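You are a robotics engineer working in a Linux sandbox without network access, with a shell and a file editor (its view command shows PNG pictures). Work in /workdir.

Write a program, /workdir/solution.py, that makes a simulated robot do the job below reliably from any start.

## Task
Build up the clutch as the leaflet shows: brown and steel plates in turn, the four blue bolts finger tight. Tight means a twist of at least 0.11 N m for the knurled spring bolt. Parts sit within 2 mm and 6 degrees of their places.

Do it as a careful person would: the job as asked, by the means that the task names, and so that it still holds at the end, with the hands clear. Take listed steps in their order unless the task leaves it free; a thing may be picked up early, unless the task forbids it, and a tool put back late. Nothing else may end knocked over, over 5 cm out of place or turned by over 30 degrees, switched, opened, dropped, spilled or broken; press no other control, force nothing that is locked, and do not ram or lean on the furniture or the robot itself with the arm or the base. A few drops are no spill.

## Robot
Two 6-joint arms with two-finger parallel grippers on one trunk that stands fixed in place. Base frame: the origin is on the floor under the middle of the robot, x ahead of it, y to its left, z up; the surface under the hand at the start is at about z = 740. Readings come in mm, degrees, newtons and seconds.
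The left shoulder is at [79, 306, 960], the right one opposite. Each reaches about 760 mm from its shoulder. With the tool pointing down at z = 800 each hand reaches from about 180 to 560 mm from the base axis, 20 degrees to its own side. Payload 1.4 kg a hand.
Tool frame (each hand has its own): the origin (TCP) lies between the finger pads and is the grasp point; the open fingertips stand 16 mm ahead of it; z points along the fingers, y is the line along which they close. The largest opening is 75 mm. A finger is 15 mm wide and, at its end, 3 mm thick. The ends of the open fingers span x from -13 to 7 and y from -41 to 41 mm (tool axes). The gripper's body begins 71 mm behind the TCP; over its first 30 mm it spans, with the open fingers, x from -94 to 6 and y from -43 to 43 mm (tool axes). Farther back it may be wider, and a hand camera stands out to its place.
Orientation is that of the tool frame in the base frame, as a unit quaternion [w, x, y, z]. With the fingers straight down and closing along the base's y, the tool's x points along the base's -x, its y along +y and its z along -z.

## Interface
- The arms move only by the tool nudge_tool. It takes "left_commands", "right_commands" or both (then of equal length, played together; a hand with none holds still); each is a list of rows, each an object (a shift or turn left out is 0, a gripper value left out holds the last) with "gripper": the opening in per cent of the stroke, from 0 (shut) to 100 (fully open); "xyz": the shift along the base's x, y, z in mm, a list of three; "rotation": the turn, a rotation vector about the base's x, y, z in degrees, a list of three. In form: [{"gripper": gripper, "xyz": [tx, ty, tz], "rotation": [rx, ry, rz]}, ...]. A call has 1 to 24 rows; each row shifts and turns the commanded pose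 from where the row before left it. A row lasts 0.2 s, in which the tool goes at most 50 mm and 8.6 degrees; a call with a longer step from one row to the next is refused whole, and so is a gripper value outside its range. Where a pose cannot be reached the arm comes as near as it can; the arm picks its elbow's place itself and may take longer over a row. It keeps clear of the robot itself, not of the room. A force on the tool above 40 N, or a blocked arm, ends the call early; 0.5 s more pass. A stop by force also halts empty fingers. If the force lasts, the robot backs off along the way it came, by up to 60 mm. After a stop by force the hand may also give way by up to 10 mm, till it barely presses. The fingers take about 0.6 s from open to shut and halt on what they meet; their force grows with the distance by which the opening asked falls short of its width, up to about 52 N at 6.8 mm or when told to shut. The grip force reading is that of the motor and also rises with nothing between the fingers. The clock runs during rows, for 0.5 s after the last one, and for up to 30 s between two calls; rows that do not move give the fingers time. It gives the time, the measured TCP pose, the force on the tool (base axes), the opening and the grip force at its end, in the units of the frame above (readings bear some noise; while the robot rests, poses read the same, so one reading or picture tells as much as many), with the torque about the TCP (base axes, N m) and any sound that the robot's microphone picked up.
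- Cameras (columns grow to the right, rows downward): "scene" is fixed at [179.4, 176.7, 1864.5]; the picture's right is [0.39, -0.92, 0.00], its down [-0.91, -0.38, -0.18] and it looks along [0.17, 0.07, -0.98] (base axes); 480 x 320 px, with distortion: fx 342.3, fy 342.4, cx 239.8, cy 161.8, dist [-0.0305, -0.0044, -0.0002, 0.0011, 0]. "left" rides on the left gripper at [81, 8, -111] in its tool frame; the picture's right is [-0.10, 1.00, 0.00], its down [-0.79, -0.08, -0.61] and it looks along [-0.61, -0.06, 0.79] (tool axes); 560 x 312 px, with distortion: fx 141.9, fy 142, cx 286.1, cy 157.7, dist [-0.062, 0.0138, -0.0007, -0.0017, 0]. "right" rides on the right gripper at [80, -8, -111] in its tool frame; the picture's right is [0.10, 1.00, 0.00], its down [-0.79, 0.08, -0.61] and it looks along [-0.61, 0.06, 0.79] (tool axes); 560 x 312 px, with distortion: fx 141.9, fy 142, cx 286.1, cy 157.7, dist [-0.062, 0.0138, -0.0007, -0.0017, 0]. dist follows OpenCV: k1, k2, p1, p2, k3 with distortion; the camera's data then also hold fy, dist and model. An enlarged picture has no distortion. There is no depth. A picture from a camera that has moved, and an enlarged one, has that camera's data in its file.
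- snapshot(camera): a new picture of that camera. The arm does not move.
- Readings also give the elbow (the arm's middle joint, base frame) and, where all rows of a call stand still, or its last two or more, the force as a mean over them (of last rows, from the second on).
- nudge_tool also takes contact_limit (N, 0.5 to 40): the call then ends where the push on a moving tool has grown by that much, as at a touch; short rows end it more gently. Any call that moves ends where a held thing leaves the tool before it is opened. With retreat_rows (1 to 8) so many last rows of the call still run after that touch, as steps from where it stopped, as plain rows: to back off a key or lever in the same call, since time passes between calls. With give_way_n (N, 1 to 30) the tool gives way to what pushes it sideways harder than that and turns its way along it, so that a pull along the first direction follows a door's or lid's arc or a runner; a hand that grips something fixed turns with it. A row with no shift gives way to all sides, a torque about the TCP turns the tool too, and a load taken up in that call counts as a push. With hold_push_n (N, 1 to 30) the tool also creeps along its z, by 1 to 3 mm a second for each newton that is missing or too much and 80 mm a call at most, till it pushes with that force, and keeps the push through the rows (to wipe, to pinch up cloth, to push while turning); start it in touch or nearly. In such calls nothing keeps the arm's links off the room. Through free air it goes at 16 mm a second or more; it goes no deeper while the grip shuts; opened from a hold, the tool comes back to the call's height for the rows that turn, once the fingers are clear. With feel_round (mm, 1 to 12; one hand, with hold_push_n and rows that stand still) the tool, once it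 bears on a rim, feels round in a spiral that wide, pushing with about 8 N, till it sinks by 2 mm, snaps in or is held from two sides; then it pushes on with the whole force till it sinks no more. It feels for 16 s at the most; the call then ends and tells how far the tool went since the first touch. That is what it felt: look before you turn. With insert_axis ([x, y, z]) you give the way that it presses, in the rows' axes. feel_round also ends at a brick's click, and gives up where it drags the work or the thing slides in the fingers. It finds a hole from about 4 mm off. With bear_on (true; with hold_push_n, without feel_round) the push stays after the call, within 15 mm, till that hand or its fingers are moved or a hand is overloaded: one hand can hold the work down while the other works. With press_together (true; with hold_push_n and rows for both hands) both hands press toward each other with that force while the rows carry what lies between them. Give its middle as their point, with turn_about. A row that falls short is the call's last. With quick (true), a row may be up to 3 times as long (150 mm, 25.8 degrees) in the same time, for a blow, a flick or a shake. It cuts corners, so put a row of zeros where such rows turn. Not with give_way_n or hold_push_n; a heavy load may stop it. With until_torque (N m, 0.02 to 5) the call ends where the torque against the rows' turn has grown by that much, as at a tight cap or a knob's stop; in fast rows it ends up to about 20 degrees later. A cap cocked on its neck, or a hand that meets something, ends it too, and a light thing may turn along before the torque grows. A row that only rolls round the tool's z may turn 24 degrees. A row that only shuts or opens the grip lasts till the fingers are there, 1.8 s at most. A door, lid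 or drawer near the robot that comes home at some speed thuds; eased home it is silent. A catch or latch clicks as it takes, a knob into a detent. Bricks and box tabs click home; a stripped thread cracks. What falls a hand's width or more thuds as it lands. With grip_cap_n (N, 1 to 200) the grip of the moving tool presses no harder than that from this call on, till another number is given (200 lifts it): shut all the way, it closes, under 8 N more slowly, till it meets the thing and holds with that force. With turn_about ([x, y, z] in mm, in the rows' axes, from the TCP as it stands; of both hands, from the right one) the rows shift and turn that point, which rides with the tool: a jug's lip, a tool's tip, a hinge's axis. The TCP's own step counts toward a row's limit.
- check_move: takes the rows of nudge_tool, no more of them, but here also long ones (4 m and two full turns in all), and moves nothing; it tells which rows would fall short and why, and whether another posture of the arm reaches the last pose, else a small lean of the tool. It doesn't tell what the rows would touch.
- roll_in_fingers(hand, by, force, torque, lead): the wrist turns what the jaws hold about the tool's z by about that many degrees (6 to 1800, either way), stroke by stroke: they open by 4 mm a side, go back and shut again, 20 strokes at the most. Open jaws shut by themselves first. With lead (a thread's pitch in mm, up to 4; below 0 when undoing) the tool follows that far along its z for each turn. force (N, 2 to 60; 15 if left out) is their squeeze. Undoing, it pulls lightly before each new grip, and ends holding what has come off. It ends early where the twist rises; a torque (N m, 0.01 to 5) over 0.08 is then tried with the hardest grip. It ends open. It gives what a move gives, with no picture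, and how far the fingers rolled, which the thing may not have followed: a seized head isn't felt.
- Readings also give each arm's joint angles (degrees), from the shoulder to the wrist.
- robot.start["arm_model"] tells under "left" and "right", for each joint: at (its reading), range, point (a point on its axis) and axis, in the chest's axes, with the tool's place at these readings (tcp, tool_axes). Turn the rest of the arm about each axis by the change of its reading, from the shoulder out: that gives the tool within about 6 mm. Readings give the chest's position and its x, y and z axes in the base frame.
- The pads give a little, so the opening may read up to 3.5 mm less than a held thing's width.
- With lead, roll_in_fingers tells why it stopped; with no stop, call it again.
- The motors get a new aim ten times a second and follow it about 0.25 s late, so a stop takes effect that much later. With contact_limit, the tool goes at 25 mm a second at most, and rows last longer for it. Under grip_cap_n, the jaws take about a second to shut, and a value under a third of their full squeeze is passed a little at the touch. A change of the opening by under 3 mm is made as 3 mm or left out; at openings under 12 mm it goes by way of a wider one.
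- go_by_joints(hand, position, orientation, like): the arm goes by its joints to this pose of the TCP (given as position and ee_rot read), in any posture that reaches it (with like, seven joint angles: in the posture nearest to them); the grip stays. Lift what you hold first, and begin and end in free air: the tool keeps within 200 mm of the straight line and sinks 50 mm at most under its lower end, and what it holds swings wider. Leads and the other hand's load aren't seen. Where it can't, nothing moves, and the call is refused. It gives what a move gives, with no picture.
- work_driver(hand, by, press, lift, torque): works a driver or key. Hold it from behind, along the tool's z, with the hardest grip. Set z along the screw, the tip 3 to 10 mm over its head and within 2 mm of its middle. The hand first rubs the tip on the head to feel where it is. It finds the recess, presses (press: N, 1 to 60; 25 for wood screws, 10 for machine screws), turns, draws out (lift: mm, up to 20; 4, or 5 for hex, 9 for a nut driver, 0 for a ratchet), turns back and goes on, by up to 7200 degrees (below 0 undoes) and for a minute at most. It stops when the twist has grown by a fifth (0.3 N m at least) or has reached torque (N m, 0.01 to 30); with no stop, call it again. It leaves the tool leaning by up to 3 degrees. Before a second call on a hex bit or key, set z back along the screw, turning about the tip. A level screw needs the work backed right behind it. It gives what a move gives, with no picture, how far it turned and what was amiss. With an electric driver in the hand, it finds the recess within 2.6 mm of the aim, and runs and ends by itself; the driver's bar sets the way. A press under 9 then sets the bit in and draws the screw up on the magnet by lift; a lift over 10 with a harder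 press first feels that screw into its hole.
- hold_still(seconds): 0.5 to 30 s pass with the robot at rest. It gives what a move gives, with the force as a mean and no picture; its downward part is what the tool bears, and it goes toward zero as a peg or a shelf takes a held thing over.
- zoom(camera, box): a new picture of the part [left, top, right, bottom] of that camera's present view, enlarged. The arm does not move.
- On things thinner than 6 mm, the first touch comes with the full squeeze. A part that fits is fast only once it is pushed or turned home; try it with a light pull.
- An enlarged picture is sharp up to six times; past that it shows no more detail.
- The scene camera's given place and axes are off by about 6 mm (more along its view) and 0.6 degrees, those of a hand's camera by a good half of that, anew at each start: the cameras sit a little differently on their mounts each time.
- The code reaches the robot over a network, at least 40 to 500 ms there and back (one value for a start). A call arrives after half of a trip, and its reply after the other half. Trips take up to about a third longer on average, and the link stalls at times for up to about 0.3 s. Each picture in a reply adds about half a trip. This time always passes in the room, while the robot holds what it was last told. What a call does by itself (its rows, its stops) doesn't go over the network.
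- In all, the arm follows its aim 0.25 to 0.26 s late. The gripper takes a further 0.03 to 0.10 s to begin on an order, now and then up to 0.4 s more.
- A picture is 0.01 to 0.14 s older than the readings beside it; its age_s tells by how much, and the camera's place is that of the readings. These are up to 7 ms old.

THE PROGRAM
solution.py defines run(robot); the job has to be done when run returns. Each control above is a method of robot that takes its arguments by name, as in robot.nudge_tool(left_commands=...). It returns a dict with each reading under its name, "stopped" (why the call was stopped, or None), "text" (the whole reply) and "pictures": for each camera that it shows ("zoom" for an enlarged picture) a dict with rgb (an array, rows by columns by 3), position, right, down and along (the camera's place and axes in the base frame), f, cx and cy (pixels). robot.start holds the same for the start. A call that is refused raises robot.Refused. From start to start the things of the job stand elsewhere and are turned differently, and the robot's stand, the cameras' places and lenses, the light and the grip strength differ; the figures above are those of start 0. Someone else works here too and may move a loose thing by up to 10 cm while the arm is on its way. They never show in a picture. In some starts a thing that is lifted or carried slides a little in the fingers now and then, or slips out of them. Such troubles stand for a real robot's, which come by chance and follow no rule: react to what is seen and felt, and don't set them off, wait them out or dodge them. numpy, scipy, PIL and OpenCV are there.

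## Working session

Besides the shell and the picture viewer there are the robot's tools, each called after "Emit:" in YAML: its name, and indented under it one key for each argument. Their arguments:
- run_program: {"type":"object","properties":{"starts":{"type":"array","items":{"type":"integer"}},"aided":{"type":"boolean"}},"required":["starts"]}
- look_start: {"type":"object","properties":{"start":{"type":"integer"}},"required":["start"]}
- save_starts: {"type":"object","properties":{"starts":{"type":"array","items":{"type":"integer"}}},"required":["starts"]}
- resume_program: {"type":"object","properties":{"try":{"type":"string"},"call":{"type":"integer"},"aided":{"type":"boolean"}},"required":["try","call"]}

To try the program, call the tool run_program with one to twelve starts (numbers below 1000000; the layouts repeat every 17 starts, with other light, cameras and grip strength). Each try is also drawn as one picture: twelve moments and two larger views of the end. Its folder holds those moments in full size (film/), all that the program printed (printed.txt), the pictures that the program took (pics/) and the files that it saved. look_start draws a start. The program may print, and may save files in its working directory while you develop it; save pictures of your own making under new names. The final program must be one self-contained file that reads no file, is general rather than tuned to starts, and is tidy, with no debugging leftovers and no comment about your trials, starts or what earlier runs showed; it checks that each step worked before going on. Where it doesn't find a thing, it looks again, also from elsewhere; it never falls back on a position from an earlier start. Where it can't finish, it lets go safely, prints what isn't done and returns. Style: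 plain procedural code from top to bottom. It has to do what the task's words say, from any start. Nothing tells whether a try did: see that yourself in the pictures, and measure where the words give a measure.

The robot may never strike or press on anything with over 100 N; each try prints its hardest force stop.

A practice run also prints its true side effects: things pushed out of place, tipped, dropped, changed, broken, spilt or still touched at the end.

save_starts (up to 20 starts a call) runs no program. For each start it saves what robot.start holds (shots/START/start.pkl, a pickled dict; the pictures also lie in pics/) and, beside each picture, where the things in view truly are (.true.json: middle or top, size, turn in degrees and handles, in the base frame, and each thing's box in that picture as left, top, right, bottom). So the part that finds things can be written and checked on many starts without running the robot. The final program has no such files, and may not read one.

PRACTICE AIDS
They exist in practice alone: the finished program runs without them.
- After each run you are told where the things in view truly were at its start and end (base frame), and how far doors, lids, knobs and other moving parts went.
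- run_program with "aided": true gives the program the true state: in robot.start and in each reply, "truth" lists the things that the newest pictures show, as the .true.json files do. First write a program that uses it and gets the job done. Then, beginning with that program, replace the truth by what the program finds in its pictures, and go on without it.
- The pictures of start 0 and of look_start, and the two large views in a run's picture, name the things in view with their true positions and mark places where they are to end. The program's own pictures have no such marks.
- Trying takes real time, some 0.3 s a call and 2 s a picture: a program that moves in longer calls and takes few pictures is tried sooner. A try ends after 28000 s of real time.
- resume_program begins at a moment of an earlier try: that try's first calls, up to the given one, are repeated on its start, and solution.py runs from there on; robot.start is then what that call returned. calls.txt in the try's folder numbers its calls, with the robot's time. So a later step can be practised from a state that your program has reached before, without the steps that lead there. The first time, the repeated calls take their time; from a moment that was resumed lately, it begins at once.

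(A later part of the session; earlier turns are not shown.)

```bash
cd /workdir && ls -la && wc -l src/*.py && cat build.sh
```

```text
total 92
drwxr-xr-x  8 agent agent  4096 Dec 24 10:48 .
drwxr-xr-x 22 root  root   4096 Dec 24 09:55 ..
-rwxr-xr-x  1 agent agent   251 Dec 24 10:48 build.sh
-rw-r--r--  1 agent agent  4437 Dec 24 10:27 explore_lib.py
drwxr-xr-x  2 agent agent  4096 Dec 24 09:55 pics
drwxr-xr-x 18 agent agent  4096 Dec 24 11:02 runs
drwxr-xr-x 19 agent agent  4096 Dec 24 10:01 shots
-rw-r--r--  1 agent agent 44828 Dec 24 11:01 solution.py
drwxr-xr-x  2 agent agent  4096 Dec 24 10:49 src
drwxr-xr-x  3 agent agent  4096 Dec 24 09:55 start0
drwxr-xr-x  2 agent agent  4096 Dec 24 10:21 tools
   59 src/a_geom.py
  213 src/b_edges.py
   41 src/c_arm.py
  132 src/d_shapes.py
  123 src/e_motion.py
   81 src/f_look.py
  170 src/g_handle.py
   41 src/z_dev.py
  860 total
#!/bin/bash
# usage: build.sh extra files...  (concatenates src/[a-y]_*.py, dev hooks and the given files into solution.py)
cd /workdir; cat src/[a-y]_*.py src/z_dev.py "$@" > solution.py; python3 -c "import ast;ast.parse(open('solution.py').read())"
```

```bash
cd /workdir && cat src/a_geom.py src/b_edges.py
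```

```text
import numpy as np
import cv2
from scipy.spatial.transform import Rotation


# ---------------------------------------------------------------- geometry

def rot(axis, degrees):
    """Rotation matrix about the x, y or z axis (0, 1, 2)."""
    c, s = np.cos(np.radians(degrees)), np.sin(np.radians(degrees))
    i, j = (axis + 1) % 3, (axis + 2) % 3
    R = np.eye(3)
    R[i, i], R[i, j], R[j, i], R[j, j] = c, -s, s, c
    return R


def frame(position=(0, 0, 0), R=None):
    T = np.eye(4)
    T[:3, 3] = position
    if R is not None:
        T[:3, :3] = R
    return T


def inv(T):
    return frame(-T[:3, :3].T @ T[:3, 3], T[:3, :3].T)


def apply(T, points):
    return np.asarray(points, float) @ T[:3, :3].T + T[:3, 3]


def exp6(v):
    """Frame of a shift (mm) and a rotation vector (degrees)."""
    return frame(v[:3], cv2.Rodrigues(np.radians(np.asarray(v[3:], float)))[0])


def log6(T):
    return np.r_[T[:3, 3], Rotation.from_matrix(T[:3, :3]).as_rotvec(degrees=True)]


def flat(x, y, z, yaw=0.0):
    return frame((x, y, z), rot(2, yaw))


def yaw_of(T):
    return np.degrees(np.arctan2(T[1, 0] - T[0, 1], T[0, 0] + T[1, 1]))


def tilt_of(T):
    return np.degrees(np.arccos(np.clip(T[2, 2], -1, 1)))


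def wrap(angle, period=360.0):
    return (angle + period / 2) % period - period / 2


def polar(radius, degrees, z=0.0):
    return np.array([radius * np.cos(np.radians(degrees)), radius * np.sin(np.radians(degrees)), z])


# ---------------------------------------------------------------- fitting shapes to pictures
# An edge sample is a row: point (3), tangent (3), colour weights (3).  The weighted colour is
# higher on the tangent's left as seen from outside; weights of zero accept any contrast.

LIGHT = np.array([1.0, 1.0, 1.0]) / 3
RED = np.array([1.0, -0.6, -0.4])
BLUE = np.array([-0.7, -0.3, 1.0])
NOT_GREEN = np.array([0.6, -1.0, 0.4])
BROWN = np.array([1.0, -1.4, 0.3])
GOLD = np.array([1.0, -0.3, -0.7])
PALE = np.array([0.0, 0.0, 1.0])
ANY = np.zeros(3)


def arc(radius, z, colour, centre=(0, 0), start=0.0, end=360.0, step=1.5):
    """Samples of a level arc; the colour is higher inside it."""
    count = max(2, int(np.radians(end - start) * radius / step))
    a = np.radians(start + (np.arange(count) + 0.5) / count * (end - start))
    c, s, zero = np.cos(a), np.sin(a), np.zeros(count)
    return np.c_[centre[0] + radius * c, centre[1] + radius * s, zero + z, -s, c, zero, np.tile(colour, (count, 1))]


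def line(a, b, colour, step=1.5):
    a, b = np.asarray(a, float), np.asarray(b, float)
    length = np.linalg.norm(b - a)
    count = max(1, int(round(length / step)))
    along = (np.arange(count)[:, None] + 0.5) / count
    return np.c_[a + along * (b - a), np.tile((b - a) / length, (count, 1)), np.tile(colour, (count, 1))]


def repeated(edges, count, first=0.0):
    """The samples, repeated evenly round the z axis."""
    turns = [rot(2, first + 360.0 * i / count).T for i in range(count)]
    return np.vstack([np.c_[edges[:, :3] @ R, edges[:, 3:6] @ R, edges[:, 6:]] for R in turns])


def bearing_of(eye, centre=(0, 0)):
    return np.degrees(np.arctan2(eye[1] - centre[1], eye[0] - centre[0]))


def flanks(radius, low, high, colour, eye, centre=(0, 0), step=1.0):
    """The two outline edges of an upright cylinder seen from the eye; the colour is higher inside."""
    middle = np.array([centre[0], centre[1], 0.0])
    half = np.degrees(np.arccos(min(1.0, radius / max(1e-6, np.hypot(*(eye[:2] - middle[:2]))))))
    a = bearing_of(eye, centre)
    return np.vstack([line(middle + polar(radius, a + half, low), middle + polar(radius, a + half, high), colour, step),
                      line(middle + polar(radius, a - half, high), middle + polar(radius, a - half, low), colour, step)])


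def near_arc(radius, z, colour, eye, centre=(0, 0), half=70.0, step=1.0):
    a = bearing_of(eye, centre)
    return arc(radius, z, colour, centre, a - half, a + half, step)


def far_arc(radius, z, colour, eye, centre=(0, 0), half=90.0, step=1.0):
    a = bearing_of(eye, centre) + 180
    return arc(radius, z, colour, centre, a - half, a + half, step)


def behind_tube(points, eye, outer, low, high, inner=0.0, centre=(0, 0)):
    """Which points are hidden from the eye by an upright tube or cylinder."""
    ray = eye - points
    start = points[:, :2] - centre
    rise = np.where(np.abs(ray[:, 2]) < 1e-6, 1e-6, ray[:, 2])
    t0, t1 = (low - points[:, 2]) / rise, (high - points[:, 2]) / rise
    first = np.maximum(np.minimum(t0, t1), 1.2 / np.linalg.norm(ray, axis=1))
    last = np.minimum(np.maximum(t0, t1), 1.0)
    nearest = np.clip(-(start * ray[:, :2]).sum(1) / np.maximum((ray[:, :2] ** 2).sum(1), 1e-9), first, last)
    least, at_first, at_last = [np.linalg.norm(start + t[:, None] * ray[:, :2], axis=1) for t in (nearest, first, last)]
    return (first < last) & (least < outer) & (np.maximum(at_first, at_last) > inner)


def make_view(picture):
    image = cv2.GaussianBlur(np.asarray(picture["rgb"], np.float32), (0, 0), 0.7)
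    return {"image": image, "f": float(picture["f"]), "centre": np.array([picture["cx"], picture["cy"]], float)}


def project(view, points):
    return points[..., :2] / np.maximum(points[..., 2:], 1.0) * view["f"] + view["centre"]


def sample(image, pixels):
    shape = pixels.shape[:-1]
    grid = pixels.reshape(shape[0], -1, 2).astype(np.float32)
    return cv2.remap(image, grid, None, cv2.INTER_LINEAR, borderMode=cv2.BORDER_REPLICATE).reshape(*shape, -1)


def in_picture(view, pixels, margin=3):
    height, width = view["image"].shape[:2]
    return (pixels > margin).all(-1) & (pixels[..., 0] < width - 1 - margin) & (pixels[..., 1] < height - 1 - margin)


def edges_in_view(view, T, edges):
    """Pixels and normals of the samples that fall into the picture, with their indices."""
    points = apply(T, edges[:, :3])
    pixels = project(view, points)
    tangent = project(view, points + 0.1 * edges[:, 3:6] @ T[:3, :3].T) - pixels
    length = np.linalg.norm(tangent, axis=1)
    keep = np.flatnonzero(in_picture(view, pixels) & (points[:, 2] > 20) & (length * points[:, 2] > 0.02 * view["f"]))
    tangent = tangent[keep] / length[keep, None]
    return keep, pixels[keep], np.c_[tangent[:, 1], -tangent[:, 0]]


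def match_edges(view, pixels, normals, colours, reach):
    """For each sample, the offset along its normal to the best edge within reach, and that edge's strength."""
    steps = np.arange(-np.ceil(reach) - 2, np.ceil(reach) + 3)
    along = np.c_[-normals[:, 1], normals[:, 0]]
    where = pixels[:, None] + steps[None, :, None] * normals[:, None]
    profile = sum(sample(view["image"], where + k * along[:, None]) for k in (-1.2, 0.0, 1.2)) / 3
    slope = (profile[:, 2:] - profile[:, :-2]) / 2
    signed = np.abs(colours).sum(1) > 0
    response = np.where(signed[:, None], (slope * colours[:, None]).sum(2), np.linalg.norm(slope, axis=2) / 1.7)
    before, at, after = response[:, :-2], response[:, 1:-1], response[:, 2:]
    strength = at / (profile[:, 2:-2].mean(2) + 25)
    peak = (at >= before) & (at > after) & (strength > 0.008)
    rating = np.where(peak, np.sqrt(np.maximum(strength, 0)) * np.exp(-0.5 * (steps[2:-2] / (0.75 * reach)) ** 2), 0)
    rows, best = np.arange(len(pixels)), rating.argmax(1)
    b, m, a = before[rows, best], at[rows, best], after[rows, best]
    offset = steps[2:-2][best] + np.clip(0.5 * (b - a) / np.minimum(b - 2 * m + a, -1e-6), -0.5, 0.5)
    return offset, np.where(rating[rows, best] > 0, strength[rows, best], 0.0)


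def edge_equations(views, T, edges, reach):
    """Rows of pixel offsets against a small move of the shape in its own frame, for all pictures."""
    rows, offsets, strengths = [np.zeros((0, 6))], [np.zeros(0)], [np.zeros(0)]
    for view in views:
        keep, pixels, normals = edges_in_view(view, T, edges)
        if len(keep) == 0:
            continue
        offset, strength = match_edges(view, pixels, normals, edges[keep, 6:], reach)
        points = apply(T, edges[keep, :3])
        pull = np.c_[normals, -(normals * points[:, :2]).sum(1) / points[:, 2]] * view["f"] / points[:, 2:]
        pull = pull @ T[:3, :3]
        rows.append(np.c_[pull, np.radians(np.cross(edges[keep, :3], pull))])
        offsets.append(offset)
        strengths.append(strength)
    return np.vstack(rows), np.concatenate(offsets), np.concatenate(strengths)


def fit_shape(views, shape, T, spread, reaches=(6, 4, 3, 2, 2), expected=None, hidden=None):
    """Refines the pose T (shape in camera) on the pictures' edges.

    shape(eye) gives the edge samples; hidden(points in camera) tells which are covered by something else.
    The pose is drawn toward `expected`, with `spread` as its standard deviations (or its information matrix).
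    Returns the pose, the share of samples that met an edge, their number, and the information matrix."""
    expected = T if expected is None else expected
    prior = np.diag(1.0 / np.asarray(spread, float) ** 2) if np.ndim(spread) == 1 else spread
    share, count, information = 0.0, 0, np.zeros((6, 6))
    for reach in reaches:
        edges = shape(inv(T)[:3, 3])
        if hidden is not None:
            edges = edges[~hidden(apply(T, edges[:, :3]))]
        rows, offset, strength = edge_equations(views, T, edges, reach)
        if len(rows) < 12:
            return T, 0.0, 0, np.zeros((6, 6))
        trust = np.minimum(strength / 0.03, 1.0)
        drift = log6(inv(expected) @ T)
        move = np.zeros(6)
        for width in (1.2 * reach, 0.8 * reach, max(1.2, 0.5 * reach)):
            weight = trust * np.maximum(0, 1 - ((offset - rows @ move) / width) ** 2) ** 2
            weight /= max(1.0, 0.5 * reach) ** 2
            information = rows.T @ (rows * weight[:, None])
            move = np.linalg.solve(information + prior, rows.T @ (weight * offset) - prior @ drift)
        T = T @ exp6(move)
        met = (strength > 0) & (np.abs(offset - rows @ move) < 1.0)
        share, count = float(met.mean()), int(met.sum())
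    return T, share, count, information


def edge_maps(view, colour, blur):
    """Softened and evened gradients of one colour weighting, kept with the view."""
    key = (tuple(colour), blur)
    if key not in view:
        weights = colour if colour.any() else LIGHT
        plain = cv2.GaussianBlur(view["image"] @ weights.astype(np.float32), (0, 0), blur)
        level = cv2.GaussianBlur(view["image"].mean(2), (0, 0), 2 * blur) + 25
        gx, gy = [cv2.Sobel(plain, cv2.CV_32F, *d, scale=blur / 8) / level for d in ((1, 0), (0, 1))]
        size = np.hypot(gx, gy) + 0.03
        view[key] = (gx / size, gy / size)
    return view[key]


def shifted_poses(view, shape, T, radius, count=3, blur=1.5, hidden=None):
    """Slides the shape's outline over the picture by up to `radius` pixels; gives the best (rating, pose) pairs."""
    edges = shape(inv(T)[:3, 3])
    if hidden is not None:
        edges = edges[~hidden(apply(T, edges[:, :3]))]
    keep, pixels, normals = edges_in_view(view, T, edges)
    if len(keep) < 12:
        return []
    pick = np.linspace(0, len(keep) - 1, min(len(keep), 220)).astype(int)
    step = max(1, int(round(blur)))
    radius = int(radius) // step * step
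    rating = np.zeros((2 * radius // step + 1,) * 2, np.float32)
    padded = {}
    for (u, v), (nx, ny), colour in zip(np.round(pixels[pick]).astype(int), normals[pick], edges[keep[pick], 6:]):
        if tuple(colour) not in padded:
            padded[tuple(colour)] = [np.pad(g, radius) for g in edge_maps(view, colour, blur)]
        gx, gy = [g[v:v + 2 * radius + 1:step, u:u + 2 * radius + 1:step] for g in padded[tuple(colour)]]
        response = gx * nx + gy * ny
        rating += response * np.abs(response) if colour.any() else 0.6 * response ** 2
    peaks = np.argwhere(rating >= cv2.dilate(rating, np.ones((5, 5), np.uint8)))
    peaks = peaks[np.argsort(-rating[tuple(peaks.T)])[:count]]
    middle = apply(T, edges[keep, :3].mean(0))
    poses = []
    for row, column in peaks:
        pixel = project(view, middle) + np.array([column, row]) * step - radius
        ray = np.r_[(pixel - view["centre"]) / view["f"], 1.0]
        poses.append((float(rating[row, column]) / len(pick),
                      frame(ray / np.linalg.norm(ray) * np.linalg.norm(middle) - middle) @ T))
    return poses
```

```bash
cd /workdir && cat src/c_arm.py src/d_shapes.py src/e_motion.py
```

```text
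# ---------------------------------------------------------------- the arm's kinematics

SIDE = {"left": 1.0, "right": -1.0}
TCP = np.array([44.1, 0.0, 166.5])
FOREARM = np.hypot(245.0, 60.0)


def shoulder(hand):
    return np.array([60.0, 300.0 * SIDE[hand], 960.4])


def forward(hand, q):
    s = SIDE[hand]
    R = rot(2, -s * q[0])
    p = shoulder(hand) + R @ [20.0, 0, 0]
    for angle, link in zip(q[1:4], ([0, 0, 264.0], [-60.0, 0, 245.0], [0, 0, 74.2])):
        R = R @ rot(1, angle)
        p = p + R @ link
    R = R @ rot(0, -s * (q[4] - 90)) @ rot(2, -s * q[5])
    return frame(p + R @ TCP, R)


def inverse(hand, T):
    """Joint angles for a tool pose, or None beyond the arm's length."""
    s = SIDE[hand]
    wrist = T[:3, 3] - T[:3, :3] @ TCP - shoulder(hand)
    heading = np.degrees(np.arctan2(wrist[1], wrist[0]))
    R = rot(2, -heading) @ T[:3, :3]
    pitch = np.degrees(np.arctan2(R[0, 2], R[2, 2])) % 360
    swing = np.degrees(np.arcsin(np.clip(-R[1, 2], -1, 1)))
    roll = np.degrees(np.arctan2(R[1, 0], R[1, 1]))
    x, _, z = rot(2, -heading) @ wrist - rot(1, pitch) @ [0, 0, 74.2] - [20.0, 0, 0]
    cosine = (x * x + z * z - 264.0 ** 2 - FOREARM ** 2) / (2 * 264.0 * FOREARM)
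    if abs(cosine) > 1:
        return None
    bend = np.arccos(cosine)
    upper = np.degrees(np.arctan2(x, z) - np.arctan2(FOREARM * np.sin(bend), 264.0 + FOREARM * np.cos(bend)))
    elbow = np.degrees(bend + np.arctan2(60.0, 245.0))
    return np.array([-s * heading, upper, elbow, pitch - upper - elbow, 90 - s * swing, -s * roll])


# ---------------------------------------------------------------- the parts' shapes (mm)
# A part's frame has z along its axis and its origin at its lowest point; a bolt's is under its head.

TABLE = 740.0
POSTS = [polar(27.0, a)[:2] for a in (45, 135, 225, 315)]
POST_TOP, HUB_TOP, RIM_TOP, NUT_TOP = 66.0, 50.1, 54.0, 36.0

BASKET_RIM = repeated(np.vstack([arc(63.2, RIM_TOP, -LIGHT, start=10.5, end=34.5),
                                 arc(65.53, RIM_TOP, LIGHT, start=10.5, end=34.5)]), 8)
BASKET_HUB = np.vstack([arc(40.0, HUB_TOP, -LIGHT), repeated(arc(43.65, HUB_TOP, LIGHT, start=11, end=19), 12)])
BASKET_NUT = np.vstack([arc(4.45, NUT_TOP, -LIGHT, step=0.8),
                        repeated(line([10.83, -4.5, NUT_TOP], [10.83, 4.5, NUT_TOP], ANY), 6, 30)])
BROWN_PLATE = np.vstack([
    repeated(np.vstack([arc(59.3, 3, BROWN, start=2, end=13, step=4), arc(47.56, 3, -BROWN, start=2, end=13, step=4),
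                        line([48, 0.86, 3], [57, 0.86, 3], BROWN, 4.5), line([57, -0.86, 3], [48, -0.86, 3], BROWN, 4.5)]), 24),
    repeated(np.vstack([line([65, -5, 3], [65, 5, 3], PALE), line([60, -6, 3], [64.3, -6, 3], PALE, 0.8),
                        line([64.3, 6, 3], [60, 6, 3], PALE, 0.8)]), 8)])
STEEL_PLATE = np.vstack([
    arc(59, 2, LIGHT, step=2),
    repeated(np.vstack([arc(45.87, 2, -LIGHT, start=6, end=24), line([43.27, 2.4, 2], [43.27, -2.4, 2], LIGHT),
                        line([43.4, -3.13, 2], [45.2, -3.13, 2], LIGHT, 0.6), line([45.2, 3.13, 2], [43.4, 3.13, 2], LIGHT, 0.6)]), 12)])


def moved(edges, T):
    return np.c_[apply(T, edges[:, :3]), edges[:, 3:6] @ T[:3, :3].T, edges[:, 6:]]


def placed(shape, T, eye):
    """Edge samples of a shape that stands at T."""
    return moved(shape(apply(inv(T), eye)), T)


def post_top(eye, centre, low=54.0):
    return np.vstack([far_arc(3.02, 65.52, -LIGHT, eye, centre, step=0.8), near_arc(3.17, POST_TOP, -LIGHT, eye, centre, 40, 0.8),
                      far_arc(4.8, POST_TOP, LIGHT, eye, centre, 40, 0.8), near_arc(5.03, 65.6, LIGHT, eye, centre, 90),
                      flanks(5.03, low, 65.0, ANY, eye, centre)])


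def basket_shape(eye):
    edges = np.vstack([BASKET_RIM, BASKET_HUB, BASKET_NUT])
    covered = behind_tube(edges[:, :3], eye, 43.5, 20, HUB_TOP, 39.5) & (edges[:, 2] < 49)
    for centre in POSTS:
        covered |= behind_tube(edges[:, :3], eye, 5.5, 20, POST_TOP, centre=centre)
    return np.vstack([edges[~covered]] + [post_top(eye, centre) for centre in POSTS])


def brown_shape(eye):
    return BROWN_PLATE


def steel_shape(eye):
    return STEEL_PLATE


def red_shape(eye):
    edges = np.vstack([far_arc(58, 20, RED, eye, half=95, step=2), near_arc(58, 20, LIGHT, eye, half=70, step=2),
                       repeated(arc(9.38, 20, -LIGHT, (27, 0)), 4, 45)])
    edges = edges[~behind_tube(edges[:, :3], eye, 13, 20, 35)]
    return np.vstack([edges, arc(6.66, 33.8, -LIGHT, step=1), near_arc(11.9, 33.8, LIGHT, eye),
                      far_arc(11.9, 33.8, ANY, eye), flanks(11.9, 21, 33, ANY, eye)])


def rod_shape(eye, low=2.0):
    ends = [near_arc(4.0, 35.0, LIGHT, eye, half=70, step=0.5), far_arc(3.1, 36.0, LIGHT, eye, half=70, step=0.5)]
    if low < 5:
        ends.append(near_arc(4.0, 1.0, ANY, eye, half=70, step=0.5))
    return np.vstack(ends + [flanks(4.03, low, 34, ANY, eye, step=0.7)])


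def pusher_shape(eye):
    edges = np.vstack([far_arc(13, 8.7, ANY, eye), near_arc(13, 6.8, ANY, eye, half=80)])
    return np.vstack([edges[~behind_tube(edges[:, :3], eye, 6.8, 9, 21.5)], arc(4.3, 21, ANY, step=0.8),
                      flanks(5.8, 10.5, 18.5, ANY, eye)])


def bearing_shape(eye):
    return np.vstack([far_arc(13, 1.7, GOLD, eye), near_arc(13, 0.2, GOLD, eye, half=80), near_arc(6.33, 1.7, -GOLD, eye, half=85),
                      far_arc(6.33, 0.2, -GOLD, eye, half=60)])


def washer_shape(eye):
    return np.vstack([far_arc(13, 1.4, LIGHT, eye), near_arc(13, 1.4, LIGHT, eye, half=85), near_arc(6.3, 1.4, -LIGHT, eye, half=85)])


def spring_shape(eye):
    turns = np.arange(0.5, 252) / 36
    angle = 2 * np.pi * turns
    wire = np.c_[7.45 * np.cos(angle), 7.45 * np.sin(angle), np.interp(turns, [0, 1, 6, 7], [1, 3.5, 26.5, 29])]
    tangent = np.c_[-np.sin(angle), np.cos(angle), np.full(len(angle), 0.09)]
    distance = np.linalg.norm(wire - eye, axis=1)
    sight = (wire - eye) / distance[:, None]
    outward = np.cross(sight, tangent)
    size = np.linalg.norm(outward, axis=1)
    outward /= size[:, None]
    other_coil = np.abs(angle[:, None] - angle) > 1.2
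    edges = []
    for side in (1, -1):
        beside = wire + side * 1.2 * outward - eye
        beside /= np.linalg.norm(beside, axis=1)[:, None]
        gap = np.sqrt(np.maximum(0, 1 - (beside @ sight.T) ** 2)) * distance
        clear = ~((gap < 1.0) & other_coil).any(1) & (size > 0.5)
        edges.append(np.c_[wire + side * 0.68 * outward, side * tangent, np.tile(LIGHT, (len(wire), 1))][clear])
    return np.vstack(edges)


def bolt_shape(eye):
    return np.vstack([near_arc(8.8, 10.8, LIGHT, eye, half=80), far_arc(9.1, 10.8, BLUE, eye, half=60),
                      near_arc(9.93, 0, BLUE, eye, half=80), flanks(9.93, 1.5, 9.5, BLUE, eye, step=0.7)])


FINGER_END = 16.0
FINGER_DEPTHS = [-71.0, -28.0, -12.0, 0.0, 16.0]
FINGER_THICKNESS = [26.0, 13.8, 7.3, 5.4, 2.4]
FINGER_BACK = [-70.0, -38.0, -26.0, -16.0, -5.5]
FINGER_FRONT = 6.5


def finger_shape(opening):
    """Outline of the open fingers as their own camera sees it, in the tool frame."""
    y = opening / 2
    one = np.vstack([line((6.3, y + 0.8, 16), (6.3, y + 1.6, 16), LIGHT, 0.12), line((6.92, y + 2.56, 14.5), (6.46, y + 5.4, 0), LIGHT, 0.9),
                     line((6.85, y + 7.34, -12), (7.06, y + 13.84, -28), LIGHT, 1.0), line((-27.3, y, -14), (-18.5, y, 0), LIGHT, 1.4)])
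    return np.vstack([one, one * [1, -1, 1, -1, 1, -1, 1, 1, 1]])


def in_fingers(points, opening, margin=0.0):
    """Which points of the tool frame lie inside a finger."""
    x, beyond, z = points[..., 0], np.abs(points[..., 1]) - opening / 2, points[..., 2]
    return ((z < FINGER_END + margin) & (beyond > -margin) & (beyond < np.interp(z, FINGER_DEPTHS, FINGER_THICKNESS) + margin)
            & (x < FINGER_FRONT + margin) & (x > np.interp(z, FINGER_DEPTHS, FINGER_BACK) - margin))


# ---------------------------------------------------------------- moving the arms
# Poses are in the frame of the readings.  That frame is off by millimetres and degrees, so each goal
# comes from a fresh picture and each move is made relative to where the hand reads now.

JOINT_PLAY = np.array([0.2, 0.4, 0.15, 0.5, 0.28, 0.32])
RUN_UP = np.array([0.7, 1.0, 1.0, 1.6, 1.4, 1.4])
JOINT_LOW = np.array([-140.0, -80.0, 36.0, -82.0, 10.0, -110.0])
JOINT_HIGH = np.array([165.0, 110.0, 168.0, 82.0, 170.0, 110.0])
STROKE = 75.0


def camera_pose(picture):
    axes = np.array([picture["right"], picture["down"], picture["along"]], float).T
    return frame(picture["position"], Rotation.from_matrix(axes).as_matrix())


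def take_reading(bot, reply):
    bot["reply"] = reply
    for hand in SIDE:
        w, x, y, z = reply[hand + "_ee_rot"]
        bot["pose"][hand] = frame(reply[hand + "_position"], Rotation.from_quat([x, y, z, w]).as_matrix())
        bot["opening"][hand] = reply[hand + "_opening"]


def connect(robot):
    bot = {"robot": robot, "pose": {}, "opening": {}, "play": {hand: np.zeros(6) for hand in SIDE}, "held": dict.fromkeys(SIDE)}
    take_reading(bot, robot.start)
    bot["given mount"] = {hand: inv(bot["pose"][hand]) @ camera_pose(robot.start["pictures"][hand]) for hand in SIDE}
    bot["mount"] = dict(bot["given mount"])
    return bot


def tool_rotation(yaw, lean):
    """Fingers down and leaning toward `yaw`, closing level across it."""
    return rot(2, yaw) @ rot(1, -lean) @ np.diag([-1.0, 1.0, -1.0])


def heading_of(T):
    return np.degrees(np.arctan2(-T[0, 1], T[1, 1]))


def raised(T, height, up=(0, 0, 1)):
    return frame(height * np.asarray(up, float)) @ T


def joint_margin(hand, T):
    q = inverse(hand, T)
    return -90.0 if q is None else float(np.minimum(q - JOINT_LOW, JOINT_HIGH - q).min())


def difference(start, end):
    """Shift and rotation vector, in base axes, from one pose to another."""
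    return end[:3, 3] - start[:3, 3], Rotation.from_matrix(end[:3, :3] @ start[:3, :3].T).as_rotvec(degrees=True)


def between(start, end, step=36.0):
    """Evenly spaced poses after the start, up to the end."""
    shift, turn = difference(start, end)
    count = int(max(1, np.ceil(np.linalg.norm(shift) / step), np.ceil(np.linalg.norm(turn) / 6.0)))
    return [frame(start[:3, 3] + shift * k / count, exp6(np.r_[0, 0, 0, turn * k / count])[:3, :3] @ start[:3, :3])
            for k in range(1, count + 1)]


def rows_along(bot, hand, poses):
    """Rows through the poses, with a lead for each joint's friction and backlash."""
    before = inverse(hand, bot["pose"][hand])
    play = bot["play"][hand]
    sent = bot["pose"][hand] if before is None else forward(hand, before + JOINT_PLAY * play)
    rows = []
    for pose in poses:
        q = inverse(hand, pose)
        if q is not None and before is not None:
            play = np.clip(play + (q - before) / 0.08, -1, 1)
        command = pose if q is None else forward(hand, q + JOINT_PLAY * play)
        for part in between(sent, command, 48.0):
            shift, turn = difference(sent, part)
            rows.append({"xyz": [round(float(v), 3) for v in shift], "rotation": [round(float(v), 4) for v in turn]})
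            sent = part
        before = q
    bot["play"][hand] = play
    return rows


def send(bot, hand, rows, **options):
    """Plays rows; tells whether they all ran."""
    for first in range(0, len(rows), 24):
        take_reading(bot, bot["robot"].nudge_tool(**{hand + "_commands": rows[first:first + 24]}, **options))
        if bot["reply"]["stopped"]:
            return False
    return True


def grip_row(opening):
    return {"gripper": float(np.clip(100 * opening / STROKE, 0, 100))}


def move(bot, hand, legs, opening=None, rest=1, **options):
    """Goes through legs of (pose, mm per row)."""
    poses = [bot["pose"][hand]]
    for pose, step in legs:
        poses += between(poses[-1], pose, step)
    rows = rows_along(bot, hand, poses[1:]) + [{"xyz": [0, 0, 0]}] * rest
    if opening is not None:
        rows[0] = {**rows[0], **grip_row(opening)}
    return send(bot, hand, rows, **options)


def set_grip(bot, hand, opening, **options):
    return send(bot, hand, [grip_row(opening)], **options)


def run_up(hand, T):
    """Legs that end at T with every joint loaded as it is on the way straight down."""
    q, above = inverse(hand, T), inverse(hand, raised(T, 8))
    if q is None or above is None:
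        return [(raised(T, 10), 36), (T, 4)]
    back = np.where(np.abs(above - q) > 0.02, np.sign(above - q), 1.0) * np.maximum(np.abs(above - q), RUN_UP)
    back[[0, 4, 5]] = RUN_UP[[0, 4, 5]]
    while forward(hand, q + back)[2, 3] < T[2, 3] + 4:
        back[1:4] += 0.25 * (above - q)[1:4]
    return [(forward(hand, q + share * back), 36) for share in (1.0, 1.0, 0.55, 0.25, 0.08, 0.0)]
```

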